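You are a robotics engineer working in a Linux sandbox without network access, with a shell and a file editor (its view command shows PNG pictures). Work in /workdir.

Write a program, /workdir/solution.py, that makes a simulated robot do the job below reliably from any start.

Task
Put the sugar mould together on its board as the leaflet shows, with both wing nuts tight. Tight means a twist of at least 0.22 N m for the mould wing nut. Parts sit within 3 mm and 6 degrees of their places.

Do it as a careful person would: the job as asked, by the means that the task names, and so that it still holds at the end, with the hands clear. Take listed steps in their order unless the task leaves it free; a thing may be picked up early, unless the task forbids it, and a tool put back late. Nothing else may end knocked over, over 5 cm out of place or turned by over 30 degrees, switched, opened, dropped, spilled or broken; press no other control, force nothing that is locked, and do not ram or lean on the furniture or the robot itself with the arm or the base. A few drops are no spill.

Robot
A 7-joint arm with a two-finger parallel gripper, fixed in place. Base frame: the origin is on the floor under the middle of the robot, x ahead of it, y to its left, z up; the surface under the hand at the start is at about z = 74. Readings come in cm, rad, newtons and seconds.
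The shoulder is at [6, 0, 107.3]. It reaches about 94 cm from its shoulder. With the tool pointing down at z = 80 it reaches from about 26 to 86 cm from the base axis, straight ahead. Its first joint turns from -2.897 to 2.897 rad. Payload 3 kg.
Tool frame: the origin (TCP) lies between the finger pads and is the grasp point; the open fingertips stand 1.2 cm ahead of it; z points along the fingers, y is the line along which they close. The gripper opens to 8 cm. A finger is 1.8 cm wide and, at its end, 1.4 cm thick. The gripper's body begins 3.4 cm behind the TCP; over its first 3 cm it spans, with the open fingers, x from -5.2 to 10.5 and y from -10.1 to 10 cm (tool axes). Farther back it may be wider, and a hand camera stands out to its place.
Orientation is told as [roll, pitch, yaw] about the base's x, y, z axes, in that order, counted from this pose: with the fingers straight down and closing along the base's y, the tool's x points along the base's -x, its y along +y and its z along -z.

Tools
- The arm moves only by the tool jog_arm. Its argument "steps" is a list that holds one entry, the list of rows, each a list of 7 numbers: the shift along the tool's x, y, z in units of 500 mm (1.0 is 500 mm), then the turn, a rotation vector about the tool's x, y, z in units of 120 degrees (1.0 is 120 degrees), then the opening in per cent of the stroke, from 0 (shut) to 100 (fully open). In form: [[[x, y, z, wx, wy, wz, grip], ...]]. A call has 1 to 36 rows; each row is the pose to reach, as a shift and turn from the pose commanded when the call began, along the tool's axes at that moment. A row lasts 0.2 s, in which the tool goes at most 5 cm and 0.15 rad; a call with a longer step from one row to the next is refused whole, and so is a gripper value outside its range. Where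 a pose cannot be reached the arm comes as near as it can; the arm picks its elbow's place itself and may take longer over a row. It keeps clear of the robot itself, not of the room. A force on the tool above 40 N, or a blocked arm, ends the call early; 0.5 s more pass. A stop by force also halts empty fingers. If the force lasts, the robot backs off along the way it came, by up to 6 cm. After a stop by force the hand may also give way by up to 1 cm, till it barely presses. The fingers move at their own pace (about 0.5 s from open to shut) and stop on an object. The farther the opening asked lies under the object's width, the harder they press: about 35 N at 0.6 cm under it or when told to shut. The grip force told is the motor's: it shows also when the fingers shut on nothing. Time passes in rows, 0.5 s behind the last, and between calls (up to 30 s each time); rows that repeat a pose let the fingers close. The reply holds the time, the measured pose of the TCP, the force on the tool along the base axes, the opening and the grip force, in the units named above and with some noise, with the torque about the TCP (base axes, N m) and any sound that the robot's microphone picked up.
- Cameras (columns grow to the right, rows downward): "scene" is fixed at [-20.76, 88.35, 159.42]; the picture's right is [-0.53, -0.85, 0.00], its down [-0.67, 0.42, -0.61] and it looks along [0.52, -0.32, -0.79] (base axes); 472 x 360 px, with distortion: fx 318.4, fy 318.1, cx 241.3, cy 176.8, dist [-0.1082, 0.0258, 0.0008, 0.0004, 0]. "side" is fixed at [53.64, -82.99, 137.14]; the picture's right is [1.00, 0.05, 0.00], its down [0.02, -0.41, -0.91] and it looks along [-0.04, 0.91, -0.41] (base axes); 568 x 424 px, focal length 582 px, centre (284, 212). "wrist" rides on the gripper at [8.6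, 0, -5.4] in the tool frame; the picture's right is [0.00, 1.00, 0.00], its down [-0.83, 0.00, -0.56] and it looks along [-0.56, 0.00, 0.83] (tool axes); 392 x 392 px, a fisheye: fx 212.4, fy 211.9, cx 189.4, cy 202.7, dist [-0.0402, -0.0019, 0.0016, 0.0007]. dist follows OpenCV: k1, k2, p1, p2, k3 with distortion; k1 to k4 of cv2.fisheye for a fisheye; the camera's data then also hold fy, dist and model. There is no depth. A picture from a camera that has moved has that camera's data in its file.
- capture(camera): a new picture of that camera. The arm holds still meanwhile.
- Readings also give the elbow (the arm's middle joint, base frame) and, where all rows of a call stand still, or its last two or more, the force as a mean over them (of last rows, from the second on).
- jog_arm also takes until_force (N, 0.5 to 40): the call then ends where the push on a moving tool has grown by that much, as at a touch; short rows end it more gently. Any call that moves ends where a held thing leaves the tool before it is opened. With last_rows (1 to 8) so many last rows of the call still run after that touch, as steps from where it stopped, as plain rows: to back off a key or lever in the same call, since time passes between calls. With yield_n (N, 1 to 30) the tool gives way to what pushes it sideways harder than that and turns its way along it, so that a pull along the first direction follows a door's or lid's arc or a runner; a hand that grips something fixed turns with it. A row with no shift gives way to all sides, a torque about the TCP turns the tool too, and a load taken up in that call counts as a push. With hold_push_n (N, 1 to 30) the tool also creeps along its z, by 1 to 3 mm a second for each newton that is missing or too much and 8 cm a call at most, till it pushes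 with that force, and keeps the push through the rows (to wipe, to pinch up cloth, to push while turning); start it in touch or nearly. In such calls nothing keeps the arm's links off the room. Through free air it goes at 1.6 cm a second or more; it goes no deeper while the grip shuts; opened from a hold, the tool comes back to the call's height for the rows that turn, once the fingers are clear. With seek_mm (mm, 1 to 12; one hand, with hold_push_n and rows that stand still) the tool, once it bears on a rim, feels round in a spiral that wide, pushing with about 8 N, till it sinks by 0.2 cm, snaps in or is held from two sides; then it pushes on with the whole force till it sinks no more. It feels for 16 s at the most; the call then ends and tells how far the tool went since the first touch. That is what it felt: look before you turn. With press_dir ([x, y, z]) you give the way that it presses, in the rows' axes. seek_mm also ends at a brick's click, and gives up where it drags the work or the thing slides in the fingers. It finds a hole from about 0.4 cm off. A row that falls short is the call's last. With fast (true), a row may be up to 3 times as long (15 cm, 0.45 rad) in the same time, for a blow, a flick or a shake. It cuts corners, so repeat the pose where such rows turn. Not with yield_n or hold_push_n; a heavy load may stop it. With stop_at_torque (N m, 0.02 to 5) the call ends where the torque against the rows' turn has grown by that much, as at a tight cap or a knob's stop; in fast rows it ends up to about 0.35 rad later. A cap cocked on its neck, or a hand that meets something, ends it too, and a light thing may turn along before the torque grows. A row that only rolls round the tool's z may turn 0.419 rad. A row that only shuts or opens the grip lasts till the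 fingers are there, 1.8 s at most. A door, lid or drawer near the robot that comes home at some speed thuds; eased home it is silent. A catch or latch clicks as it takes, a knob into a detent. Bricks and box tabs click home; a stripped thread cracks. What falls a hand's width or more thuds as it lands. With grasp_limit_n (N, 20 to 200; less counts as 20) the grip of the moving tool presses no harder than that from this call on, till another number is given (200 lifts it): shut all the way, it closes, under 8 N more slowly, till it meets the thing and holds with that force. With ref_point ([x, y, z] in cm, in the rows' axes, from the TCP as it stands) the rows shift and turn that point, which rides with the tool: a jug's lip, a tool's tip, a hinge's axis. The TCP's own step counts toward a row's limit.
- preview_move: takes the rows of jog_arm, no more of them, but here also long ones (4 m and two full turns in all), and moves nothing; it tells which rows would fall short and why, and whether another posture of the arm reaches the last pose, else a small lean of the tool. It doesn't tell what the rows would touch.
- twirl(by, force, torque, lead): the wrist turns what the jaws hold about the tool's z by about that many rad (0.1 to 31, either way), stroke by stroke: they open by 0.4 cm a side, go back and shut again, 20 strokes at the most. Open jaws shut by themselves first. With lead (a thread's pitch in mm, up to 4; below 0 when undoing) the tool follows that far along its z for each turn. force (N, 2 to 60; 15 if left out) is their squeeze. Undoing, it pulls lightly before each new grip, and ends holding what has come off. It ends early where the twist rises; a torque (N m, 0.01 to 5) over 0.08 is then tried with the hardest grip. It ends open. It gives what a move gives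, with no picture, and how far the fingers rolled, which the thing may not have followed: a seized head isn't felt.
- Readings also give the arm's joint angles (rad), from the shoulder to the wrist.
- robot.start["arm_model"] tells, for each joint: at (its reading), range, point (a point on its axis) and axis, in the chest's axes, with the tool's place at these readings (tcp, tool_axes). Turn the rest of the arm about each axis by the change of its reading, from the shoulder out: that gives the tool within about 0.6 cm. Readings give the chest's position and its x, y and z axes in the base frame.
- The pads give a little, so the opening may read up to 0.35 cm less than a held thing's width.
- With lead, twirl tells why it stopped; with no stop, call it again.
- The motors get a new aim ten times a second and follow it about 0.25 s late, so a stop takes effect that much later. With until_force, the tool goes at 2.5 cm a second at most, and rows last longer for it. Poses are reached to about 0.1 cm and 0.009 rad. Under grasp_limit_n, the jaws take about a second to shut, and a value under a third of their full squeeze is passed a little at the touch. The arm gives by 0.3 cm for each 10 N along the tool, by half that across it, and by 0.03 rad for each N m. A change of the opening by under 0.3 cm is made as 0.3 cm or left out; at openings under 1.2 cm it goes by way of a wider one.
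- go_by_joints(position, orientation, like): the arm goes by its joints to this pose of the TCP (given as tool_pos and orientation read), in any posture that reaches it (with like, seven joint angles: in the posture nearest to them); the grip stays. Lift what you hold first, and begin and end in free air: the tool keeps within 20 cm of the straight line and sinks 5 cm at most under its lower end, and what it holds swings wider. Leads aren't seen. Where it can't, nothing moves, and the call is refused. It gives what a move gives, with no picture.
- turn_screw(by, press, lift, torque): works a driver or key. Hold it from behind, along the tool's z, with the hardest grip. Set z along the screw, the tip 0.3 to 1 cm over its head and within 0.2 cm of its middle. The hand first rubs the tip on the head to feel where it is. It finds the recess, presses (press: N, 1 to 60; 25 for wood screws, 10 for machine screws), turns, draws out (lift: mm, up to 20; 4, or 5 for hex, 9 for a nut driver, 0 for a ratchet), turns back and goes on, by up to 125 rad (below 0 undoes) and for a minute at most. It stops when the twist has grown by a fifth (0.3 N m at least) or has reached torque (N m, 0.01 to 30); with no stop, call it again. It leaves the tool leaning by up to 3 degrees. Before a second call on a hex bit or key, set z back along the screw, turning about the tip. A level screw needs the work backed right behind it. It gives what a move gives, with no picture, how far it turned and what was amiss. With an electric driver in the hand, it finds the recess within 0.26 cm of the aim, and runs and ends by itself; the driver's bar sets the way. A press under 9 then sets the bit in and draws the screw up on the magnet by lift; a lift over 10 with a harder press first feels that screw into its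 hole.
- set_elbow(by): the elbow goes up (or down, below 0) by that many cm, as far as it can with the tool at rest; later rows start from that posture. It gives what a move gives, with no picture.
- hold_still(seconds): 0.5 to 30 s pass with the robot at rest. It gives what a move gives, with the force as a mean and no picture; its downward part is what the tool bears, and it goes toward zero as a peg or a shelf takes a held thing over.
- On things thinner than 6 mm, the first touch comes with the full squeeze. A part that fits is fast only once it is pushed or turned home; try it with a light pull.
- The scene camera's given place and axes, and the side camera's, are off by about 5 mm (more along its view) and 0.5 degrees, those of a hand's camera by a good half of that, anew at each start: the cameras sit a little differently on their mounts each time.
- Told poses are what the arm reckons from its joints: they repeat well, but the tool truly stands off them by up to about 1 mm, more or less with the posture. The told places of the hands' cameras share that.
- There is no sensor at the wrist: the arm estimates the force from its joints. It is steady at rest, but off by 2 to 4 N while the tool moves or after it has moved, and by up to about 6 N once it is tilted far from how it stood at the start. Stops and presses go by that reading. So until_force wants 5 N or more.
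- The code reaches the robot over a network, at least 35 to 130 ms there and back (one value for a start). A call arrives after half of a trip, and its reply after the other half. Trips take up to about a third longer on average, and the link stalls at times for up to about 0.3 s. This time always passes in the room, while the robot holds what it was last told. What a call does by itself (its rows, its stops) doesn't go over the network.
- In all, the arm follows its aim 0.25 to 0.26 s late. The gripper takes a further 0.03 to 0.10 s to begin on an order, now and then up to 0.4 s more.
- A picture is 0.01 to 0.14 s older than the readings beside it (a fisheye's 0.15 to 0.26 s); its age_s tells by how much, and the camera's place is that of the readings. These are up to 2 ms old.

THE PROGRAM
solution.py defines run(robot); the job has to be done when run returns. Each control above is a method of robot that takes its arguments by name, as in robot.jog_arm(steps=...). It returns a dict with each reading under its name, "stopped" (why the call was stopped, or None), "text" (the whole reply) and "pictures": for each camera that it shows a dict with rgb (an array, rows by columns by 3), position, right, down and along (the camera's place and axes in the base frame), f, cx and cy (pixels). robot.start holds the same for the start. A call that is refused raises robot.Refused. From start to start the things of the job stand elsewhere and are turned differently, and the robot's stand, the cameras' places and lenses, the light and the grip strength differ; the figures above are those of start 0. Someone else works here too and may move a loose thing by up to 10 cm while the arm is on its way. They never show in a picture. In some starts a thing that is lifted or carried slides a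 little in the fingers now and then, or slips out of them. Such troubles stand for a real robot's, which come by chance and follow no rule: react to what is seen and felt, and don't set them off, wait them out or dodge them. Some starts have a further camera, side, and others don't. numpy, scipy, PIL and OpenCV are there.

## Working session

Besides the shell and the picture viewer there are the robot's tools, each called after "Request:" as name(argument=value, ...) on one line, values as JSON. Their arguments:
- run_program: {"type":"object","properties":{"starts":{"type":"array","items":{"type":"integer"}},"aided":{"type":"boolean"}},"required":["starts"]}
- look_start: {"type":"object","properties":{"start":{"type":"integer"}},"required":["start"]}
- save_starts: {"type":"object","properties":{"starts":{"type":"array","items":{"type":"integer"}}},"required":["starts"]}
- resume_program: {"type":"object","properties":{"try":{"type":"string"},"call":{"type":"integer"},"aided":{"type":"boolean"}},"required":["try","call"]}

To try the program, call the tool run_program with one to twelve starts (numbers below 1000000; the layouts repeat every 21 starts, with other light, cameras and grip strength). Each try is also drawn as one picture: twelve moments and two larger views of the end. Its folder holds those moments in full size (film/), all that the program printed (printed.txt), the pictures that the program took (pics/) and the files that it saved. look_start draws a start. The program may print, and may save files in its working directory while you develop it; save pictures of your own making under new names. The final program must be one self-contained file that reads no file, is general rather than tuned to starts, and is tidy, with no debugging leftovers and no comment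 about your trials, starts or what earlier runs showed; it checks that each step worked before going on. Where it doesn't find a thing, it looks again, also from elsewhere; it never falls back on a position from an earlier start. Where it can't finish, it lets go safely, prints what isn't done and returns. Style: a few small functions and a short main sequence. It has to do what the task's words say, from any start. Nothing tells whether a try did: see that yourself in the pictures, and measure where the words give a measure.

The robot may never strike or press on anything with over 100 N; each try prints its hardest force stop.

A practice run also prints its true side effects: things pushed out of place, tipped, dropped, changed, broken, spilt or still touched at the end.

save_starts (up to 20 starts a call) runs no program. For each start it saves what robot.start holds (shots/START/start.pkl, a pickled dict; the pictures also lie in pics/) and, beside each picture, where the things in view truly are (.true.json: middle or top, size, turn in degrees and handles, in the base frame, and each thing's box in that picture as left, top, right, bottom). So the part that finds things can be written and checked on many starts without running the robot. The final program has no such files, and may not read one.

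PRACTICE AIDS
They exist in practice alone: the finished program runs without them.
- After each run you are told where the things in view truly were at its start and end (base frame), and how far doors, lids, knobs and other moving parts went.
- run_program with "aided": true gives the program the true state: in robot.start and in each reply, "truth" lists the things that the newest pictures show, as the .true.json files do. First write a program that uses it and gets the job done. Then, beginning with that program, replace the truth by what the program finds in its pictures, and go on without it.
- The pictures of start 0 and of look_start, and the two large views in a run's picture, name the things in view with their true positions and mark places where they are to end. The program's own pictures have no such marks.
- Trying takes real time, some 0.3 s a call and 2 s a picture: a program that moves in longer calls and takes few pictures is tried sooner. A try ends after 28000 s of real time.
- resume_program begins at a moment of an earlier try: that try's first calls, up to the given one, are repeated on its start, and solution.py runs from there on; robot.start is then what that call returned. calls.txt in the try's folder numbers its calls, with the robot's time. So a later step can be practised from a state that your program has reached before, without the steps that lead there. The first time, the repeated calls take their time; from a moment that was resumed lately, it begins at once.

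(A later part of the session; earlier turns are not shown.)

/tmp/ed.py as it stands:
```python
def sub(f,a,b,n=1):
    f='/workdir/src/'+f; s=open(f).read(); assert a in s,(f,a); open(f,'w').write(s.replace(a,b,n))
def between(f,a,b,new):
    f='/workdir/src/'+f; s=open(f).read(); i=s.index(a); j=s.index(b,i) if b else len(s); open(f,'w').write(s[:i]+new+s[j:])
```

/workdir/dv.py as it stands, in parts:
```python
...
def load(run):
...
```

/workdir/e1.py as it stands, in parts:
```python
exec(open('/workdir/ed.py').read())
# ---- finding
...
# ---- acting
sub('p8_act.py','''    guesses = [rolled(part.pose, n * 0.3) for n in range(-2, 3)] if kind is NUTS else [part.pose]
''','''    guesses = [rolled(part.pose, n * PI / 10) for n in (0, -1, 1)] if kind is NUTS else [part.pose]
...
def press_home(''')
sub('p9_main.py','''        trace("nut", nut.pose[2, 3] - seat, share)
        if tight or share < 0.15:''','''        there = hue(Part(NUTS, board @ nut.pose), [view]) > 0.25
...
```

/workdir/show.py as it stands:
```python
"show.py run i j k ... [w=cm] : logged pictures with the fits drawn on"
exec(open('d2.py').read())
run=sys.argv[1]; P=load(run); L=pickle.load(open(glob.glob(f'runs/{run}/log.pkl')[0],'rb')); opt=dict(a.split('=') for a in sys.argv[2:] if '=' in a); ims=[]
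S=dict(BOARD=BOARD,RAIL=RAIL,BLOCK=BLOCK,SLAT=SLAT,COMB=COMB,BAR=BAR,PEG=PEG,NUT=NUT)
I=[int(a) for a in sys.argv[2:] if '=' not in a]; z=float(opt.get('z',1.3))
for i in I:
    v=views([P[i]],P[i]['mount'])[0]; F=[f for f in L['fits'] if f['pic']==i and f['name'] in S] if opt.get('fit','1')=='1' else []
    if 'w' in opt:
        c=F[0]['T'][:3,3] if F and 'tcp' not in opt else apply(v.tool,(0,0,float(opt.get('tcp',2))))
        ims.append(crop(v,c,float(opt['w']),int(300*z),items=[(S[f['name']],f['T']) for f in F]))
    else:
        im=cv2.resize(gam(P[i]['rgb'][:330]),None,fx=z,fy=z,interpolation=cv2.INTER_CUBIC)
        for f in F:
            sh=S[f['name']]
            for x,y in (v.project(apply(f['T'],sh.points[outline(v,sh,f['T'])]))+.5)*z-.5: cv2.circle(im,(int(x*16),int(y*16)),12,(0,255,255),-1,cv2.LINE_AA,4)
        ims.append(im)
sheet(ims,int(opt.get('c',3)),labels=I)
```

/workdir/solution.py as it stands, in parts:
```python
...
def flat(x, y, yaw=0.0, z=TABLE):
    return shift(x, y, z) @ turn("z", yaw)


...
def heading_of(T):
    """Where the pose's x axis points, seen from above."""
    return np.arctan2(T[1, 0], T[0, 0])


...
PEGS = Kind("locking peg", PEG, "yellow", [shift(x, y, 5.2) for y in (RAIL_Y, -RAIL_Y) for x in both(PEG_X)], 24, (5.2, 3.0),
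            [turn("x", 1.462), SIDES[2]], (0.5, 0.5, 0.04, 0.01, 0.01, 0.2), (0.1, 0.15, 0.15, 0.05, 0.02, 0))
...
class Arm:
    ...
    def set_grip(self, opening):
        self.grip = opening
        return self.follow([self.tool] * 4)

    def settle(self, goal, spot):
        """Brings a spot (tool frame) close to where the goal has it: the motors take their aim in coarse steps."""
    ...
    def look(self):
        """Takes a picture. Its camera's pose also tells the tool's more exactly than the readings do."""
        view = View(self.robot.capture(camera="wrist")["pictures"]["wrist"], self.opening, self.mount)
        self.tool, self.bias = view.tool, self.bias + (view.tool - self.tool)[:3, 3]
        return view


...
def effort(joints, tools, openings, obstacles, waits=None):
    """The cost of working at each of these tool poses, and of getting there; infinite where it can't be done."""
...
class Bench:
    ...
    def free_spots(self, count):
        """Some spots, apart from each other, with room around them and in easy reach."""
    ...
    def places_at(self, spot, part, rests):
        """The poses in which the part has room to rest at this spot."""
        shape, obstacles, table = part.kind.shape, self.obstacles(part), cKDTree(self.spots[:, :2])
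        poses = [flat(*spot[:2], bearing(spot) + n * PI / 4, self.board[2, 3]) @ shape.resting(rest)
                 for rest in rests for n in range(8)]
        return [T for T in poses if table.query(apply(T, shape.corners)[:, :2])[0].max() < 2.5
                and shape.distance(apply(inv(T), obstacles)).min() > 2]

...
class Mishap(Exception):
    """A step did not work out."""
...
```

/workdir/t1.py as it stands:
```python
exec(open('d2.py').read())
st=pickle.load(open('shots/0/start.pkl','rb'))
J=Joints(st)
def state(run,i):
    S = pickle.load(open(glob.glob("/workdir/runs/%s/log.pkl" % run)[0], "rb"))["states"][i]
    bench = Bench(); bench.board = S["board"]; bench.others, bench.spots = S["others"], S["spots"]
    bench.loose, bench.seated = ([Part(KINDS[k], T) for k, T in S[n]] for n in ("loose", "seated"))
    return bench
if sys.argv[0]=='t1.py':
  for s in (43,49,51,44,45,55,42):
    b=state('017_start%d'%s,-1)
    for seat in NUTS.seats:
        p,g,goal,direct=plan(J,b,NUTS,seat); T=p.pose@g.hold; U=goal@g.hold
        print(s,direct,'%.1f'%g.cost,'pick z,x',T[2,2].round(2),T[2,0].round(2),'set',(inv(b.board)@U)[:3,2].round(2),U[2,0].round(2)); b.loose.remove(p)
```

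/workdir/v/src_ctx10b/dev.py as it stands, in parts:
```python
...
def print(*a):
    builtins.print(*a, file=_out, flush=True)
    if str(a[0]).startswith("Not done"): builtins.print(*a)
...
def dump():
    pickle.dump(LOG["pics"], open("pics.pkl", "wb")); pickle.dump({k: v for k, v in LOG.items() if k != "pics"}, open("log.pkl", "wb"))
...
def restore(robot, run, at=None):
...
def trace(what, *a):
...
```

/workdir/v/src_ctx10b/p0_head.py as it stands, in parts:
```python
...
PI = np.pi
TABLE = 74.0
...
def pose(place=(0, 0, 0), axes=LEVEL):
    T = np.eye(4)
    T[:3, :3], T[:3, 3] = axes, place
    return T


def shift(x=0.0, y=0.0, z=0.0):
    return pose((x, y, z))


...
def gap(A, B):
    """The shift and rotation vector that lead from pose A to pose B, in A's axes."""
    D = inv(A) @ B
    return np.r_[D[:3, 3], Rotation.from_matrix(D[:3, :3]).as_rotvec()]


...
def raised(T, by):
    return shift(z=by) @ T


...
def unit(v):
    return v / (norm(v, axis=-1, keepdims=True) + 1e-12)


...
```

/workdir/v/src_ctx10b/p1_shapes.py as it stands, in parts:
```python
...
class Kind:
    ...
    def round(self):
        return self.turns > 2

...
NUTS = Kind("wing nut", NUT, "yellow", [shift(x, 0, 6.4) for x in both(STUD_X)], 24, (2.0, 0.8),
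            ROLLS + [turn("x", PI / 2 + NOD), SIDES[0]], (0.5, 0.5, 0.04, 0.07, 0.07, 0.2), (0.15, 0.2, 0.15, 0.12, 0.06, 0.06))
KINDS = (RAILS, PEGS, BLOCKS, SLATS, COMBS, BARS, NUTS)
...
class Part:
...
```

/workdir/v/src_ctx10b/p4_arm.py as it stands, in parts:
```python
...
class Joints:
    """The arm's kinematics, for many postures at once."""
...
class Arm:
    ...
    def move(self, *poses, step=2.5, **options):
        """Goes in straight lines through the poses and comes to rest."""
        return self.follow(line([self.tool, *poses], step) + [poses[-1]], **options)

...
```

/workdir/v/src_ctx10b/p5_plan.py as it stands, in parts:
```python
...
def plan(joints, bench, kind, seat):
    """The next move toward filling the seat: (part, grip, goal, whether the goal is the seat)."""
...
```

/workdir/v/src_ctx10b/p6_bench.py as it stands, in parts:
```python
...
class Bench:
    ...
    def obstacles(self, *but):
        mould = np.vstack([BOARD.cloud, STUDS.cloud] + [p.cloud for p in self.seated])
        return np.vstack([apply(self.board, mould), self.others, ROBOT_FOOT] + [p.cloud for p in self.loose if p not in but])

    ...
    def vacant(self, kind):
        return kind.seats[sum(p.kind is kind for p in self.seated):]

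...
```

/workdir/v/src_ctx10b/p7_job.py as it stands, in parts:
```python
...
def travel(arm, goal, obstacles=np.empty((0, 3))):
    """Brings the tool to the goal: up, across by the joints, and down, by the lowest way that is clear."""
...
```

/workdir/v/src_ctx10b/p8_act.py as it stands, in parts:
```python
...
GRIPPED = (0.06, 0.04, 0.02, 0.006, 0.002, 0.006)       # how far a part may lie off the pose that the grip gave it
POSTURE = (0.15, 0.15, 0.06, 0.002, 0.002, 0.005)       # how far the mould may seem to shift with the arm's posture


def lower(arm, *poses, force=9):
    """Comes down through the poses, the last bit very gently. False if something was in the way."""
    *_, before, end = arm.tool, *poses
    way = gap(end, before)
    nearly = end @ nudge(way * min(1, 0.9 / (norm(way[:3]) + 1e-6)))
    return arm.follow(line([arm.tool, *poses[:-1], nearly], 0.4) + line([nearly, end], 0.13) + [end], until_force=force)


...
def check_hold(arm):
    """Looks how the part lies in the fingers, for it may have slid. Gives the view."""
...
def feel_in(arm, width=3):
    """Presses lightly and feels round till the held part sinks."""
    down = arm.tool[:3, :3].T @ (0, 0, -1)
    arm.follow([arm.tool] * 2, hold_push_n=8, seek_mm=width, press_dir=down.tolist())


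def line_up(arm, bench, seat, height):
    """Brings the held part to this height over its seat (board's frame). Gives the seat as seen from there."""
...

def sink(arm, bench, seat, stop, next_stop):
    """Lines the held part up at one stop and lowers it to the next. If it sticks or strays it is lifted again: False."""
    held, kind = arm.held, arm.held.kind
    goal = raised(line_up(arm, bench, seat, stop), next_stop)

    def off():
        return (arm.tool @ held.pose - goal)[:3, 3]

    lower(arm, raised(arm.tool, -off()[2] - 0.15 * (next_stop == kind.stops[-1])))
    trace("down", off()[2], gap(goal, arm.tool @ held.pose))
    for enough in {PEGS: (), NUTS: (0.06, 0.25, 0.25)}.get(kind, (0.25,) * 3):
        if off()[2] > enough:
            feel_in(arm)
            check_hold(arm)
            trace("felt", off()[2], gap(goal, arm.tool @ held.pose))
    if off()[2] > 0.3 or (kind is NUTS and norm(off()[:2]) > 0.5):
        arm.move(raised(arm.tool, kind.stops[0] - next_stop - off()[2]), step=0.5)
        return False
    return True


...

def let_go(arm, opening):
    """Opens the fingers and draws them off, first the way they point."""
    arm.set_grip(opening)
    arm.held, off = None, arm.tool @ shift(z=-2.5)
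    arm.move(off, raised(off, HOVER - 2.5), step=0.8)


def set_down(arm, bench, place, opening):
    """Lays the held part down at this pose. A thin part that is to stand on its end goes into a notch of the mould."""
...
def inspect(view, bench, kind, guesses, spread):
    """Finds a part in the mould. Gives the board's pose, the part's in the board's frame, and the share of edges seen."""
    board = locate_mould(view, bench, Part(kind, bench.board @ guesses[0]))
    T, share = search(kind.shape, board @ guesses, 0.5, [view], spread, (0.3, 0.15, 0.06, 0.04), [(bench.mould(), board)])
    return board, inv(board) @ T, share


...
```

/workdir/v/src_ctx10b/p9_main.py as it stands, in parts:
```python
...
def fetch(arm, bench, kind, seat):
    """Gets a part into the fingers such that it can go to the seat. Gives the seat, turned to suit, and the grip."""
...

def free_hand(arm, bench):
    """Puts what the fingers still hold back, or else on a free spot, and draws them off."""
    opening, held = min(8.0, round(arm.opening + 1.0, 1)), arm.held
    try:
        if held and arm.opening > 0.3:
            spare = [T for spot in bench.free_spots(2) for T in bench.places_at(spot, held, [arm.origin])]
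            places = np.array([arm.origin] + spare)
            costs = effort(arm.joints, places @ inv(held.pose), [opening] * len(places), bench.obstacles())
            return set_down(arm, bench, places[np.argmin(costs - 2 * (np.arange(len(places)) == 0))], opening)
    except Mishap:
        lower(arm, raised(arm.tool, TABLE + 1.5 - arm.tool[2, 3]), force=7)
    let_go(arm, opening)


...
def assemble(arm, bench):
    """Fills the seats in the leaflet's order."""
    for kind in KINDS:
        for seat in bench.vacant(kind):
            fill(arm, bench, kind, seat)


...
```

Request:
resume_program(try="062_start128", call=812)

```text
start 128: the program ran to its end; ended at 2009 s after 418 calls; force stops 0; side effects: none; picture: runs/067_start128/film.png
truly, at the start (base frame, cm): side rail middle [56.9, 33.8, 75.6], turned -3.0 degrees; end block middle [53.8, -8.6, 75.4], turned -91.0 degrees; long comb middle [48.6, 52.1, 75.8], turned 3.0 degrees; red clamp bar middle [35.7, 25.3, 75.0], turned -12.0 degrees; side rail middle [47.2, 41.6, 75.6], turned -6.0 degrees; end block middle [63.5, -16.8, 75.4], turned -89.0 degrees; long comb middle [46.6, 64.1, 75.4], turned -2.0 degrees; red clamp bar middle [37.6, -0.4, 75.0], turned -1.0 degrees; cross slat middle [41.3, -14.8, 75.8], turned -85.0 degrees; cross slat middle [30.7, -8.2, 75.4], turned -176.0 degrees; cross slat middle [42.0, -22.8, 75.8], turned -85.0 degrees; cross slat middle [42.3, -26.8, 75.8], turned -85.0 degrees; cross slat middle [82.5, -31.7, 75.4], turned -159.0 degrees; yellow locking peg middle [68.2, -0.7, 74.7], turned -174.0 degrees; yellow locking peg middle [42.0, -42.8, 74.7], turned 80.0 degrees; yellow locking peg middle [33.2, -34.8, 74.7], turned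 14.0 degrees
truly, at the end (base frame, cm): side rail middle [59.4, 11.9, 77.6], turned 90.0 degrees; end block middle [51.6, -1.5, 77.8], turned 90.0 degrees; long comb middle [53.8, 11.8, 77.8], turned -90.0 degrees; red clamp bar middle [51.4, 25.2, 79.4], turned -90.0 degrees; side rail middle [43.6, 11.9, 77.6], turned -90.0 degrees; end block middle [51.4, 25.4, 77.8], turned -90.0 degrees; long comb middle [49.1, 11.9, 77.8], turned -90.0 degrees; red clamp bar middle [51.5, -1.5, 79.4], turned 90.0 degrees; cross slat middle [51.5, 11.9, 77.8], turned -90.0 degrees; cross slat middle [51.5, 3.5, 77.8], turned -90.0 degrees; cross slat middle [51.5, 16.1, 77.8], turned -90.0 degrees; cross slat middle [51.4, 20.3, 77.8], turned -90.0 degrees; cross slat middle [51.5, 7.7, 77.8], turned 90.0 degrees; yellow locking peg middle [43.6, 5.6, 77.9], turned -73.0 degrees; yellow locking peg middle [59.5, 5.7, 77.9], turned -124.0 degrees; yellow locking peg middle [59.4, 18.3, 77.9], turned -135.0 degrees
NOT DONE no wing nut was found
```

```bash
cd /workdir; grep -v '^    #' runs/067_start128/log.txt | cut -c1-190 | head -50
```

```text
wing nut cost 0.3 t 1341.9 direct w 4.1 5.6 [-0.05  0.44  1.44] [-0.16 -0.76 -0.62] call 0
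    reached [ 0.05 -0.07  0.05] [-1.9, -0.3, 0.2]
    !! t=1392.6 stopped in row 2: the held thing left the tool; the commanded pose is  ['the tool went since the first touch: [-0.04, -0.86, -0.85]'] [0.5, -7.3, 3.9] 0.0
MISHAP the wing nut slipped out of the fingers 1392.6 [52.37 -2.59 81.98] 0.0 call 29
MISHAP no wing nut was found 1464.3 [48.44 57.98 97.62] 8.0 call 85
    stock wing nut [10.84  0.16  3.51] up [-0.04  0.02  1.  ]
MISHAP no way was found to take the wing nut 1546.7 [48.54 51.09 97.67] 8.0 call 140
    stock wing nut [10.33 -0.12  3.15] up [-0.01  1.    0.02]
MISHAP no way was found to take the wing nut 1634.1 [45.55 59.62 97.63] 8.0 call 195
MISHAP no wing nut was found 1723.9 [48.44 57.92 97.69] 8.0 call 250
    stock wing nut [11.08 -0.16  3.3 ] up [-0.06 -0.01  1.  ]
MISHAP no way was found to take the wing nut 1805.3 [48.51 50.98 97.63] 8.0 call 305
    stock wing nut [10.64  0.17  3.24] up [ 0.   -0.02  1.  ]
MISHAP no way was found to take the wing nut 1893.7 [45.53 59.62 97.68] 8.0 call 360
MISHAP no wing nut was found 1981.3 [48.46 58.   97.66] 8.0 call 415
```

```bash
cd /workdir; cat > src/xa.py <<'E'


def run(robot):
    arm, bench = restore(robot, "062_start128", 1341.9)
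    rng = np.random.default_rng(SEED); P = lambda *a: print("EXP", *a)
    try:
        seat, grip = fetch(arm, bench, NUTS, bench.vacant(NUTS)[0]); held = arm.held; hold0 = held.pose.copy()
        travel(arm, bench.board @ raised(seat, 4) @ inv(held.pose), bench.obstacles())
        for i in range(N):
            deep = HOW[i % len(HOW)]
            a, r = rng.uniform(0, 2 * PI), rng.uniform(0.0, 0.3); aside = r * np.array([np.cos(a), np.sin(a), 0])
            away = unit(np.cross((inv(bench.board) @ arm.tool)[:3, 1], (0, 0, 1))); left = np.cross((0, 0, 1), away)
            seen = line_up(arm, bench, shift(*aside[0] * away + aside[1] * left) @ seat, 1.5); goal = raised(seen, 0.8)
            off = lambda: (arm.tool @ held.pose - goal)[:3, 3]
            before = held.pose.copy()
            ok = lower(arm, raised(arm.tool, -off()[2] - deep), force=7); D = off()[2]
            check_hold(arm); g = gap(before, held.pose)
            P("%d deep %.2f ok %d aside %s D %.2f %.2f hold %s %s tot %s o %.2f" % (i, deep, ok, aside[:2], D, off()[2], g[:3], np.round(g[3:] * 1000), np.round(gap(hold0, held.pose)[3:] * 1000), arm.opening), arm.reply["contact_force"])
            arm.move(raised(arm.tool, 0.7), step=0.3)
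    except Mishap as e: P("MISHAP", e)
    finally: dump()
SEED, N, HOW = 5, 22, (0.15, 0.1)
E
sh mk.sh src/dev.py src/xa.py
```

```text
(no output)
```

Request:
resume_program(try="062_start128", call=812)

```text
start 128: the program ran to its end; ended at 1723 s after 375 calls; force stops 0; side effects: mould nut0 is still touched; picture: runs/068_start128/film.png
truly, at the start (base frame, cm): side rail middle [56.9, 33.8, 75.6], turned -3.0 degrees; end block middle [53.8, -8.6, 75.4], turned -91.0 degrees; long comb middle [48.6, 52.1, 75.8], turned 3.0 degrees; red clamp bar middle [35.7, 25.3, 75.0], turned -12.0 degrees; side rail middle [47.2, 41.6, 75.6], turned -6.0 degrees; end block middle [63.5, -16.8, 75.4], turned -89.0 degrees; long comb middle [46.6, 64.1, 75.4], turned -2.0 degrees; red clamp bar middle [37.6, -0.4, 75.0], turned -1.0 degrees; cross slat middle [41.3, -14.8, 75.8], turned -85.0 degrees; cross slat middle [30.7, -8.2, 75.4], turned -176.0 degrees; cross slat middle [42.0, -22.8, 75.8], turned -85.0 degrees; cross slat middle [42.3, -26.8, 75.8], turned -85.0 degrees; cross slat middle [82.5, -31.7, 75.4], turned -159.0 degrees; yellow locking peg middle [68.2, -0.7, 74.7], turned -174.0 degrees; yellow locking peg middle [42.0, -42.8, 74.7], turned 80.0 degrees; yellow locking peg middle [33.2, -34.8, 74.7], turned 14.0 degrees
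truly, at the end (base frame, cm): side rail middle [59.4, 11.9, 77.6], turned 90.0 degrees; end block middle [51.4, -1.6, 77.8], turned 90.0 degrees; long comb middle [53.8, 11.8, 77.8], turned -90.0 degrees; red clamp bar middle [51.4, 25.2, 79.4], turned -90.0 degrees; side rail middle [43.5, 11.9, 77.6], turned -90.0 degrees; end block middle [51.4, 25.3, 77.8], turned -90.0 degrees; long comb middle [49.0, 11.9, 77.8], turned -90.0 degrees; red clamp bar middle [51.5, -1.5, 79.4], turned 90.0 degrees; cross slat middle [51.4, 11.8, 77.8], turned -90.0 degrees; cross slat middle [51.4, 3.4, 77.8], turned -90.0 degrees; cross slat middle [51.4, 16.0, 77.8], turned -90.0 degrees; cross slat middle [51.4, 20.2, 77.8], turned -90.0 degrees; cross slat middle [51.4, 7.6, 77.8], turned 90.0 degrees; yellow locking peg middle [43.5, 5.6, 77.9], turned -73.0 degrees; yellow locking peg middle [59.3, 5.6, 77.9], turned -120.0 degrees; yellow locking peg middle [59.3, 18.2, 77.9], turned -135.0 degrees
```

```bash
cd /workdir; grep 'EXP' runs/068_start128/log.txt | cut -c5-190
```

```text
0 deep 0.15 ok 1 aside [ 0.08 -0.23] D 0.09 0.10 hold [ 0.04 -0.06  0.03] [-24. -21.   4.] tot [-38. -24. -29.] o 3.97 [-0.8, -1.5, 5.7]
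1 deep 0.10 ok 1 aside [-0.09 -0.01] D 0.13 0.13 hold [0.01 0.04 0.  ] [-25. -11.   1.] tot [-60. -38. -13.] o 3.96 [-0.7, -0.1, 6.9]
2 deep 0.15 ok 0 aside [0.11 0.04] D -0.08 -0.10 hold [-0.   -0.04 -0.02] [-46. -11.   3.] tot [-116.  -58.  -18.] o 3.95 [1.2, -1.4, 1.3]
3 deep 0.10 ok 1 aside [-0.01  0.01] D -0.09 -0.09 hold [ 0.   -0.03 -0.01] [-11.  -5.   3.] tot [-138.  -56.   -8.] o 3.95 [-0.8, -0.5, 2.7]
4 deep 0.15 ok 0 aside [0.29 0.09] D 0.10 -0.11 hold [-0.06 -0.08 -0.18] [-4.  1. -7.] tot [-180.  -63.  -26.] o 3.94 [0.1, 0.1, 1.0]
5 deep 0.10 ok 0 aside [-0.04 -0.06] D 0.12 0.10 hold [ 0.   -0.03 -0.01] [-7. -0. -7.] tot [-187.  -33.  -59.] o 3.94 [-0.4, -1.1, 1.9]
6 deep 0.15 ok 0 aside [-0.27  0.12] D 0.09 0.09 hold [-0.01  0.   -0.  ] [-5.  4. -2.] tot [-188.  -37.  -61.] o 3.94 [-0.2, -1.4, 3.4]
7 deep 0.10 ok 0 aside [ 0.2  -0.15] D 0.08 0.10 hold [ 0.    0.02 -0.01] [ 4. -1.  3.] tot [-184.  -45.  -61.] o 3.94 [-0.7, -1.2, 1.0]
8 deep 0.15 ok 0 aside [-0.12  0.09] D 0.08 0.07 hold [ 0.03 -0.03 -0.01] [  5. -17.   2.] tot [-186.  -60.  -50.] o 3.94 [-0.4, -0.5, 1.4]
9 deep 0.10 ok 0 aside [-0.01 -0.02] D 0.10 0.10 hold [-0.01  0.02 -0.  ] [ -8.   4. -13.] tot [-185.  -45.  -72.] o 3.94 [0.3, -0.5, 1.9]
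10 deep 0.15 ok 0 aside [-0.08 -0.03] D 0.09 0.09 hold [ 0.01 -0.01  0.  ] [-5. -3.  2.] tot [-187.  -42.  -78.] o 3.94 [-1.3, 0.3, 2.1]
11 deep 0.10 ok 0 aside [ 0.01 -0.01] D 0.12 0.06 hold [ 0.01 -0.01 -0.01] [ 3. -4. -3.] tot [-185.  -43.  -80.] o 3.94 [-1.1, -0.9, 1.3]
12 deep 0.15 ok 0 aside [-0.11 -0.24] D 0.08 0.08 hold [-0.  0. -0.] [-1.  1. -7.] tot [-190.  -36.  -84.] o 3.94 [-0.6, -1.0, 1.5]
13 deep 0.10 ok 0 aside [0.04 0.27] D 0.09 0.10 hold [-0.01 -0.01  0.01] [-5.  3.  1.] tot [-187.  -38.  -80.] o 3.94 [0.0, -1.2, 1.4]
14 deep 0.15 ok 0 aside [ 0. -0.] D 0.06 0.09 hold [ 0.02 -0.01 -0.01] [  1. -12.  -4.] tot [-188.  -45.  -85.] o 3.94 [-0.2, 0.1, 1.9]
15 deep 0.10 ok 0 aside [-0. -0.] D 0.09 0.05 hold [ 0.01 -0.   -0.01] [ 3. -9.  1.] tot [-184.  -47.  -82.] o 3.94 [-0.1, -0.2, 2.0]
16 deep 0.15 ok 0 aside [-0.13 -0.  ] D 0.08 0.07 hold [ 0.01  0.01 -0.  ] [-4. -4.  1.] tot [-195.  -40.  -84.] o 3.94 [-0.3, -1.1, 2.5]
17 deep 0.10 ok 0 aside [0.03 0.09] D 0.10 0.09 hold [-0.    0.02  0.  ] [-0. -1.  0.] tot [-196.  -41.  -83.] o 3.94 [0.2, -1.2, 2.1]
18 deep 0.15 ok 0 aside [ 0.03 -0.09] D 0.08 0.07 hold [ 0.   -0.02 -0.  ] [-4. -2. -3.] tot [-196.  -47.  -82.] o 3.94 [-0.1, -1.8, 2.0]
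19 deep 0.10 ok 0 aside [0.12 0.17] D 0.11 0.11 hold [0.01 0.01 0.  ] [ 2. -3.  2.] tot [-193.  -42.  -81.] o 3.94 [0.7, -1.6, 2.0]
20 deep 0.15 ok 0 aside [-0.23  0.08] D 0.07 0.06 hold [0.01 0.02 0.  ] [-4. -9.  3.] tot [-197.  -48.  -78.] o 3.94 [0.4, -0.5, 2.7]
21 deep 0.10 ok 1 aside [0.01 0.1 ] D 0.09 0.10 hold [-0.   -0.01  0.  ] [-1.  2. -3.] tot [-197.  -48.  -78.] o 3.94 [-0.7, -0.2, 5.9]
```

```bash
cd /workdir; grep -B9 'EXP 3 \|EXP 4 \|EXP 14 ' runs/068_start128/log.txt | cut -c1-100 | grep -v '0 0 0\]'; i=$(grep -B1 'EXP 3 ' runs/068_start128/log.txt | head -1 | sed 's/ *#\([0-9]*\).*/\1/');  j=$(grep -B1 'EXP 14 ' runs/068_start128/log.txt | head -1 | sed 's/ *#\([0-9]*\).*/\1/'); python show.py 068_start128 $((i-1)) $i $((j-1)) $j w=6 tcp=0.8 c=4
```

```text
    #17 locate_mould MOULD 0.51 [0.04 0.03 0.03] [0 0 3]
    #18 check_hold NUT 0.80 [-0.01  0.02 -0.  ] [-3  5  1]
    #18 locate_mould MOULD 0.54 [0.07 0.02 0.02] [ 0 -1  3]
    #19 check_hold NUT 0.76 [-0.    0.02 -0.  ] [ 1  1 -1]
    #19 locate_mould MOULD 0.55 [0.06 0.02 0.05] [-1  0  3]
    #20 check_hold NUT 0.81 [ 0.   -0.03 -0.01] [-11  -5   3]
EXP 3 deep 0.10 ok 1 aside [-0.01  0.01] D -0.09 -0.09 hold [ 0.   -0.03 -0.01] [-11.  -5.   3.] tot
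--
    #22 check_hold NUT 0.79 [ 0.01 -0.06  0.01] [-9 -8 -6]
    #22 locate_mould MOULD 0.55 [0.06 0.04 0.04] [0 1 4]
    #23 check_hold NUT 0.72 [-0.01  0.02 -0.  ] [1 8 3]
    #23 locate_mould MOULD 0.54 [0.06 0.01 0.04] [0 0 4]
    !! t=1473.5 stopped in row 9: the force on the tool changed by as much as was aske [] [0.1, 0.1,
    #24 check_hold NUT 0.72 [-0.06 -0.08 -0.18] [-4  1 -7]
EXP 4 deep 0.15 ok 0 aside [0.29 0.09] D 0.10 -0.11 hold [-0.06 -0.08 -0.18] [-4.  1. -7.] tot [-180
--
    #58 check_hold NUT 0.73 [ 0.    0.01 -0.  ] [ 3 -2  0]
    #58 locate_mould MOULD 0.55 [ 0.08 -0.01  0.01] [0 0 2]
    #59 check_hold NUT 0.72 [-0.01  0.01  0.01] [-4  6 -1]
    #59 locate_mould MOULD 0.54 [0.08 0.01 0.02] [0 0 2]
    !! t=1625.2 stopped in row 8: the force on the tool changed by as much as was aske [] [-0.2, 0.1
    #60 check_hold NUT 0.73 [ 0.02 -0.01 -0.01] [  1 -12  -4]
EXP 14 deep 0.15 ok 0 aside [ 0. -0.] D 0.06 0.09 hold [ 0.02 -0.01 -0.01] [  1. -12.  -4.] tot [-18
```

View /workdir/v/a.jpg

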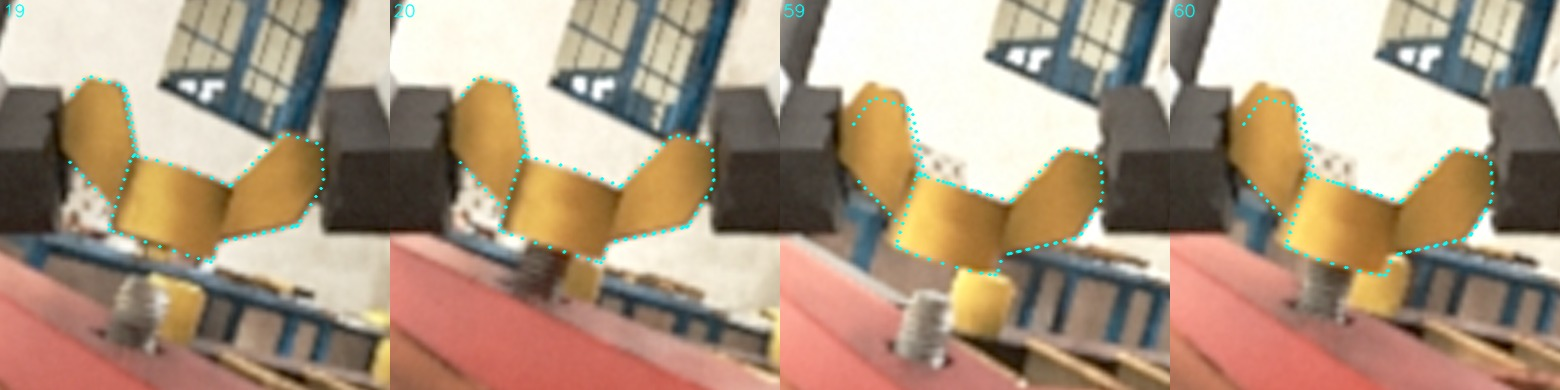

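```bash
cd /workdir; python - <<'E'
exec(open('/workdir/ed.py').read())
between('p8_act.py','def sink(','def let_go(','''def sink(arm, bench, seat, stop, next_stop, feel):
    """Lines the held part up at one stop and lowers it to the next. If it sticks or strays it is lifted again: False."""
    held, nut = arm.held, arm.held.kind is NUTS
    goal, enough = raised(line_up(arm, bench, seat, stop), next_stop), 0.03 if nut else 0.25

    def off():
        return (arm.tool @ held.pose - goal)[:3, 3]

    lower(arm, raised(arm.tool, -off()[2] - 0.15 * (next_stop == held.kind.stops[-1])))
    if nut:
        check_hold(arm)
    trace("down", off()[2], gap(goal, arm.tool @ held.pose))
    for _ in range(3 * feel):
        if off()[2] > enough:
            feel_in(arm)
            check_hold(arm)
            enough = 0.25
            trace("felt", off()[2], gap(goal, arm.tool @ held.pose))
    if off()[2] > 1.2 * enough or (nut and norm(off()[:2]) > 0.5):
        arm.move(raised(arm.tool, held.kind.stops[0] - next_stop - off()[2]), step=0.5)
        return False
    return True


def set_in(arm, bench, seat):
    """Lowers the held part into its seat (board's frame).

    A wooden part that sticks is felt in. A peg or nut would twist in the fingers, so it is tapped down at several aims.
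    """
    held, stops, aims = arm.held, arm.held.kind.stops, AIMS.get(arm.held.kind, [(0, 0)])
    travel(arm, bench.board @ raised(seat, stops[0] + 2) @ inv(held.pose), bench.obstacles())
    across = (inv(bench.board) @ arm.tool)[:3, 1] * (1, 1, 0)
    for n, aim in enumerate(aims, 1):
        place = shift(*aim @ unit(np.array([np.cross(across, (0, 0, 1)), across]))) @ seat
        if all(sink(arm, bench, place, *pair, n == len(aims) and held.kind is not PEGS) for pair in zip(stops, stops[1:])):
            return
    raise Mishap("the %s would not go in" % held.kind.name)


''')
sub('p8_act.py','''POSTURE = (0.15, 0.15, 0.06, 0.002, 0.002, 0.005)       # how far the mould may seem to shift with the arm's posture
''','''POSTURE = (0.15, 0.15, 0.06, 0.002, 0.002, 0.005)       # how far the mould may seem to shift with the arm's posture
# Offsets from a seat, away from the camera (which judges distance worst) and across. A pressed nut draws back a little.
AIMS = {PEGS: [(0, 0), (0.35, 0), (-0.35, 0)], NUTS: [(0.09, 0), (0.27, 0), (0.12, 0.17), (0.12, -0.17), (-0.09, 0), (0.12, 0)]}
''')
between('p9_main.py','def free_hand(','    except Mishap:\n        lower(','''def spare_place(arm, bench, opening):
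    """Where to leave the held part: rather where it came from, but a nut on the table, for it may sit askew and fall."""
    held, nut = arm.held, arm.held.kind is NUTS
    places = np.array([arm.origin] + [T for spot in bench.free_spots(2) for T in bench.places_at(spot, held, [arm.origin])])
    costs = effort(arm.joints, raised(places, 1.0 * nut) @ inv(held.pose), [opening] * len(places), bench.obstacles())
    costs[0] += 10 if nut else -2
    return places[costs.argmin()]


def free_hand(arm, bench):
    """Puts down what the fingers still hold, and draws them off."""
    opening = min(8.0, round(arm.opening + 1.0, 1))
    try:
        if arm.held and arm.opening > 0.3:
            return set_down(arm, bench, spare_place(arm, bench, opening), opening)
''')
E
sed -n '/def free_hand/,/^def fill/p' src/p9_main.py
cat > src/xb.py <<'E'


def run(robot):
    global set_in
    arm, bench = restore(robot, "062_start128", 1341.9); _set_in = set_in; n = [0]
    def set_in(arm, bench, seat):
        n[0] += 1
        if n[0] > 1: return _set_in(arm, bench, seat)
        held = arm.held; hold0 = held.pose.copy()
        for err in ((0.2, 0.05), (-0.15, 0.15), (0, -0.2), (0, 0)):
            print("EXP", err); _set_in(arm, bench, shift(*err) @ seat)
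            was = arm.tool @ held.pose
            arm.set_grip(5.8); view = arm.look()
            board, T, share = inspect(view, bench, NUTS, [flat(*seat[:2, 3], heading_of(inv(bench.board) @ was), 6.4 + h) for h in (0.8, 0, 1.1)], (.05, .05, .2, .05, .05, .2))
            print("EXP nut %.2f tilt %.2f sh %.2f" % (T[2, 3] - 6.4, np.arccos(T[2, 2]), share))
            nut = board @ flat(*seat[:2, 3], heading_of(T), T[2, 3])
            arm.settle(nut @ inv(hold0), hold0[:3, 3]); arm.set_grip(0); held.pose = hold0.copy()
            arm.move(raised(arm.tool, 2.8 - (T[2, 3] - 6.4)), step=0.2)
        raise Mishap("test")
    try: assemble(arm, bench)
    except Mishap as e: builtins.print("NOT DONE", e)
    finally: dump()
E
sh mk.sh src/dev.py src/xb.py; python -c "import ast;ast.parse(open('solution.py').read())"
```

```text
def free_hand(arm, bench):
    """Puts down what the fingers still hold, and draws them off."""
    opening = min(8.0, round(arm.opening + 1.0, 1))
    try:
        if arm.held and arm.opening > 0.3:
            return set_down(arm, bench, spare_place(arm, bench, opening), opening)
    except Mishap:
        lower(arm, raised(arm.tool, TABLE + 1.5 - arm.tool[2, 3]), force=7)
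    let_go(arm, opening)


def fill(arm, bench, kind, seat):
```

Request:
resume_program(try="062_start128", call=812)

```text
start 128: the program ran to its end; ended at 1947 s after 418 calls; force stops 0; side effects: none; picture: runs/069_start128/film.png
truly, at the start (base frame, cm): side rail middle [56.9, 33.8, 75.6], turned -3.0 degrees; end block middle [53.8, -8.6, 75.4], turned -91.0 degrees; long comb middle [48.6, 52.1, 75.8], turned 3.0 degrees; red clamp bar middle [35.7, 25.3, 75.0], turned -12.0 degrees; side rail middle [47.2, 41.6, 75.6], turned -6.0 degrees; end block middle [63.5, -16.8, 75.4], turned -89.0 degrees; long comb middle [46.6, 64.1, 75.4], turned -2.0 degrees; red clamp bar middle [37.6, -0.4, 75.0], turned -1.0 degrees; cross slat middle [41.3, -14.8, 75.8], turned -85.0 degrees; cross slat middle [30.7, -8.2, 75.4], turned -176.0 degrees; cross slat middle [42.0, -22.8, 75.8], turned -85.0 degrees; cross slat middle [42.3, -26.8, 75.8], turned -85.0 degrees; cross slat middle [82.5, -31.7, 75.4], turned -159.0 degrees; yellow locking peg middle [68.2, -0.7, 74.7], turned -174.0 degrees; yellow locking peg middle [42.0, -42.8, 74.7], turned 80.0 degrees; yellow locking peg middle [33.2, -34.8, 74.7], turned 14.0 degrees
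truly, at the end (base frame, cm): side rail middle [59.5, 11.9, 77.6], turned 90.0 degrees; end block middle [51.5, -1.5, 77.8], turned 90.0 degrees; long comb middle [53.9, 11.8, 77.8], turned -90.0 degrees; red clamp bar middle [51.4, 25.2, 79.4], turned -90.0 degrees; side rail middle [43.6, 11.9, 77.6], turned -90.0 degrees; end block middle [51.4, 25.4, 77.8], turned -90.0 degrees; long comb middle [49.1, 11.9, 77.8], turned -90.0 degrees; red clamp bar middle [51.6, -1.5, 79.4], turned 90.0 degrees; cross slat middle [51.5, 11.9, 77.8], turned -90.0 degrees; cross slat middle [51.5, 3.5, 77.8], turned -90.0 degrees; cross slat middle [51.4, 16.1, 77.8], turned -90.0 degrees; cross slat middle [51.4, 20.3, 77.8], turned -90.0 degrees; cross slat middle [51.5, 7.7, 77.8], turned 90.0 degrees; yellow locking peg middle [43.6, 5.6, 77.9], turned -73.0 degrees; yellow locking peg middle [59.5, 5.6, 77.9], turned -120.0 degrees; yellow locking peg middle [59.4, 18.2, 77.9], turned -135.0 degrees
```

```bash
cd /workdir; grep -v '^    #\|changed by as much\|    nut \|tight' runs/069_start128/log.txt | cut -c1-170 | head -60
```

```text
wing nut cost 0.3 t 1341.9 direct w 4.1 5.6 [-0.05  0.44  1.44] [-0.16 -0.76 -0.62] call 0
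    reached [ 0.03  0.01 -0.03] [-2.0, -1.4, 0.7]
EXP (0.2, 0.05)
    down 0.10 [ -0.07   0.08   0.1  -47.27 -26.49   4.94]
    down -0.07 [ -0.    -0.02  -0.07 -42.29 -11.77   3.05]
EXP nut 0.72 tilt 0.03 sh 0.77
EXP (-0.15, 0.15)
    down 0.15 [  0.06  -0.03   0.15 -10.68 -12.04  -1.06]
    down 0.13 [ 0.05  0.03  0.13 -6.2  -9.1  -0.74]
    down -0.05 [  0.02   0.01  -0.05 -23.04  -5.03  -6.2 ]
EXP nut 0.73 tilt 0.01 sh 0.74
EXP (0, -0.2)
    down 0.07 [ -0.1    0.11   0.07  24.19 -12.88  -1.46]
    down 0.12 [ 0.03 -0.    0.12 18.79  1.87  8.05]
    down 0.13 [-0.02 -0.02  0.13 10.79  5.37 18.76]
    down -0.06 [  0.04   0.11  -0.06 -29.92   4.69   3.85]
EXP nut 0.75 tilt 0.01 sh 0.69
EXP (0, 0)
    down -0.07 [  0.05  -0.01  -0.07 -25.09  -0.89   2.47]
EXP nut 0.73 tilt 0.01 sh 0.79
MISHAP test 1591.5 [52.05 -1.63 84.78] 3.97 call 227
    stock wing nut [-13.53   4.82   7.18] up [-0.38  0.92  0.02]
wing nut cost 0.3 t 1671.4 direct w 4.1 5.6 [-0.05  0.44  1.44] [-0.16 -0.76 -0.63] call 292
    reached [ 0.07 -0.06  0.03] [-2.5, 0.4, 0.4]
    down -0.05 [  0.02  -0.02  -0.05 -26.46   6.7    7.56]
    !! t=1925.3 stopped in row 22: the torque grew by the amount asked; the commanded  [] [0.5, 0.7, 0.5] 2.35
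    !! t=1938.0 stopped in row 8: the torque grew by the amount asked; the commanded p [] [-0.4, 0.5, -0.3] 2.23
```

```bash
cd /workdir; cat t33.py | head -20; cat > t42.py <<'E'
import sys
src=open('t33.py').read()
exec(open('d2.py').read())
def trace(*a): pass
S=[s for s in pickle.load(open('runs/062_start128/log.pkl','rb'))['states'] if abs(s['t']-1341.9)<.5][0]
start=pickle.load(open(glob.glob('shots/*/start.pkl')[0],'rb')); joints=Joints(start)
bench=Bench(); bench.board=S['board']; bench.others,bench.spots=S['others'],S['spots']
bench.loose,bench.seated=([Part(KINDS[k],T) for k,T in S[n]] for n in('loose','seated'))
part,grip,goal,direct=plan(joints,bench,NUTS,bench.vacant(NUTS)[0]); bench.loose.remove(part)
held=Part(NUTS,inv(grip.hold)); print(part.pose, grip.hold)
for spot in bench.free_spots(2):
    pl=np.array(bench.places_at(spot,held,[part.pose])); print(spot,len(pl))
    for lift in (0,1,1.5,2,3): print(lift,effort(joints,raised(pl,lift)@inv(held.pose),[5.0]*len(pl),bench.obstacles()))
E
python t42.py
```

```text
"t33.py RUN:time ... : chain of offline plans, each taken as done"
exec(open('t1.py').read())
def trace(*a): pass
for a in sys.argv[1:]:
    r,t=a.split(':'); SS=pickle.load(open(glob.glob("runs/%s/log.pkl"%r)[0],"rb"))["states"]; i=min(range(len(SS)),key=lambda i:abs(SS[i]['t']-float(t))); b=state(r,i)
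    kind=[k for k in KINDS if b.vacant(k)][0]
    for _ in range(5):
        t0=time.time()
        try: p,g,goal,direct=plan(J,b,kind,b.vacant(kind)[0])
        except Mishap as e: print(a,e); break
        print(a,p.kind.name,'direct' if direct else 'relay' if g.width else 'SLIDE','cost %.1f w %.1f'%(g.cost,g.width),'at',apply(inv(b.board),p.pose[:3,3]).round(1),'to',apply(inv(b.board),goal[:3,3]).round(1),'up',goal[2,:3].round(1),'r %.0f'%norm(goal[:2,3]-SHOULDER[:2]),'%.0fs'%(time.time()-t0),flush=True)
        if direct: break
        p.pose=goal
[[ 0.001  0.002  1.    55.303]
 [ 0.951  0.309 -0.001 25.44 ]
 [-0.309  0.951 -0.002 81.295]
 [ 0.     0.     0.     1.   ]] [[-0.186  0.97  -0.156 -0.052]
 [ 0.644 -0.    -0.765  0.443]
 [-0.742 -0.243 -0.625  1.441]
 [ 0.     0.     0.     1.   ]]
[ 59.445 -13.956  74.05 ] 8
0 [inf inf inf inf inf inf inf inf]
1 [inf inf inf inf inf inf inf inf]
1.5 [  inf   inf   inf   inf   inf 1.624 1.057 1.094]
2 [  inf   inf 2.478   inf   inf 0.958 0.709 0.814]
3 [  inf   inf 1.367   inf   inf 0.583 0.51  0.663]
[ 42.412 -40.934  74.077] 8
0 [inf inf inf inf inf inf inf inf]
1 [inf inf inf inf inf inf inf inf]
1.5 [1.079   inf 1.816   inf   inf 1.071 1.056 1.09 ]
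2 [0.729   inf 1.021   inf   inf 0.724 0.707 0.741]
3 [0.53  1.105 0.64    inf   inf 0.533 0.508 0.541]
```

```bash
cd /workdir; python - <<'E'
exec(open('/workdir/ed.py').read())
between('p9_main.py','def spare_place(','def free_hand(','''def spare_place(arm, bench, opening):
    """Where to leave the held part: rather where it came from, but a nut just over the table, for it may sit askew."""
    held, nut = arm.held, arm.held.kind is NUTS
    spare = [raised(T, 1.0 * nut) for spot in bench.free_spots(2) for T in bench.places_at(spot, held, [arm.origin])]
    places = np.array([arm.origin] + spare)
    costs = effort(arm.joints, raised(places, 1.0 * nut) @ inv(held.pose), [opening] * len(places), bench.obstacles())
    costs[0] += 10 if nut and arm.origin[2, 3] > TABLE + 5 else -2
    return places[costs.argmin()]


''')
E
sed -i 's/for err in ((0.2, 0.05), (-0.15, 0.15), (0, -0.2), (0, 0)):/for err in ():/' src/xb.py; sh mk.sh src/dev.py src/xb.py
```

```text
(no output)
```

Request:
resume_program(try="062_start128", call=812)

```text
start 128: the program ran to its end; ended at 1768 s after 229 calls; force stops 0; side effects: none; picture: runs/070_start128/film.png
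truly, at the start (base frame, cm): side rail middle [56.9, 33.8, 75.6], turned -3.0 degrees; end block middle [53.8, -8.6, 75.4], turned -91.0 degrees; long comb middle [48.6, 52.1, 75.8], turned 3.0 degrees; red clamp bar middle [35.7, 25.3, 75.0], turned -12.0 degrees; side rail middle [47.2, 41.6, 75.6], turned -6.0 degrees; end block middle [63.5, -16.8, 75.4], turned -89.0 degrees; long comb middle [46.6, 64.1, 75.4], turned -2.0 degrees; red clamp bar middle [37.6, -0.4, 75.0], turned -1.0 degrees; cross slat middle [41.3, -14.8, 75.8], turned -85.0 degrees; cross slat middle [30.7, -8.2, 75.4], turned -176.0 degrees; cross slat middle [42.0, -22.8, 75.8], turned -85.0 degrees; cross slat middle [42.3, -26.8, 75.8], turned -85.0 degrees; cross slat middle [82.5, -31.7, 75.4], turned -159.0 degrees; yellow locking peg middle [68.2, -0.7, 74.7], turned -174.0 degrees; yellow locking peg middle [42.0, -42.8, 74.7], turned 80.0 degrees; yellow locking peg middle [33.2, -34.8, 74.7], turned 14.0 degrees
truly, at the end (base frame, cm): side rail middle [59.4, 11.8, 77.6], turned 90.0 degrees; end block middle [51.5, -1.7, 77.8], turned 90.0 degrees; long comb middle [53.8, 11.7, 77.8], turned -90.0 degrees; red clamp bar middle [51.4, 25.1, 79.4], turned -90.0 degrees; side rail middle [43.6, 11.8, 77.6], turned -90.0 degrees; end block middle [51.4, 25.2, 77.8], turned -90.0 degrees; long comb middle [49.1, 11.8, 77.8], turned -90.0 degrees; red clamp bar middle [51.6, -1.6, 79.4], turned 90.0 degrees; cross slat middle [51.4, 11.7, 77.8], turned -90.0 degrees; cross slat middle [51.4, 3.3, 77.8], turned -90.0 degrees; cross slat middle [51.4, 15.9, 77.8], turned -90.0 degrees; cross slat middle [51.4, 20.1, 77.8], turned -90.0 degrees; cross slat middle [51.4, 7.5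, 77.8], turned 90.0 degrees; yellow locking peg middle [43.6, 5.5, 77.9], turned -73.0 degrees; yellow locking peg middle [59.4, 5.5, 77.9], turned -120.0 degrees; yellow locking peg middle [59.4, 18.1, 77.9], turned -135.0 degrees
```

```bash
cd /workdir; grep -v '^    #\|    nut \|tight' runs/070_start128/log.txt | cut -c1-170 | head -30
```

```text
wing nut cost 0.3 t 1341.9 direct w 4.1 5.6 [-0.05  0.44  1.44] [-0.16 -0.76 -0.62] call 0
    reached [-0.01 -0.04  0.02] [-2.2, -0.8, 0.0]
MISHAP test 1362.9 [56.7  34.05 87.2 ] 3.98 call 9
    stock wing nut [52.28 -9.35  0.83] up [0.3  0.95 0.05]
wing nut cost 1.3 t 1443.7 RELAY w 1.45 4.2 [0.22 0.69 0.7 ] [-0.3  -0.95 -0.  ] call 76
    reached [ 0.03 -0.03  0.  ] [-1.3, 0.5, 1.9]
wing nut cost 0.3 t 1507.8 direct w 4.1 5.6 [-0.05  0.44  1.44] [-0.16 -0.76 -0.62] call 93
    reached [-0.03 -0.    0.  ] [-0.7, 0.0, 2.9]
    !! t=1557.6 stopped in row 10: the force on the tool changed by as much as was ask [] [0.3, -1.3, 1.6] 3.98
    down -0.05 [  0.03  -0.05  -0.05 -19.51  -0.65  -6.26]
    !! t=1745.7 stopped in row 22: the torque grew by the amount asked; the commanded  [] [-0.1, -0.4, -0.5] 1.85
    !! t=1758.8 stopped in row 9: the torque grew by the amount asked; the commanded p [] [1.1, 1.5, -0.1] 2.19
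```

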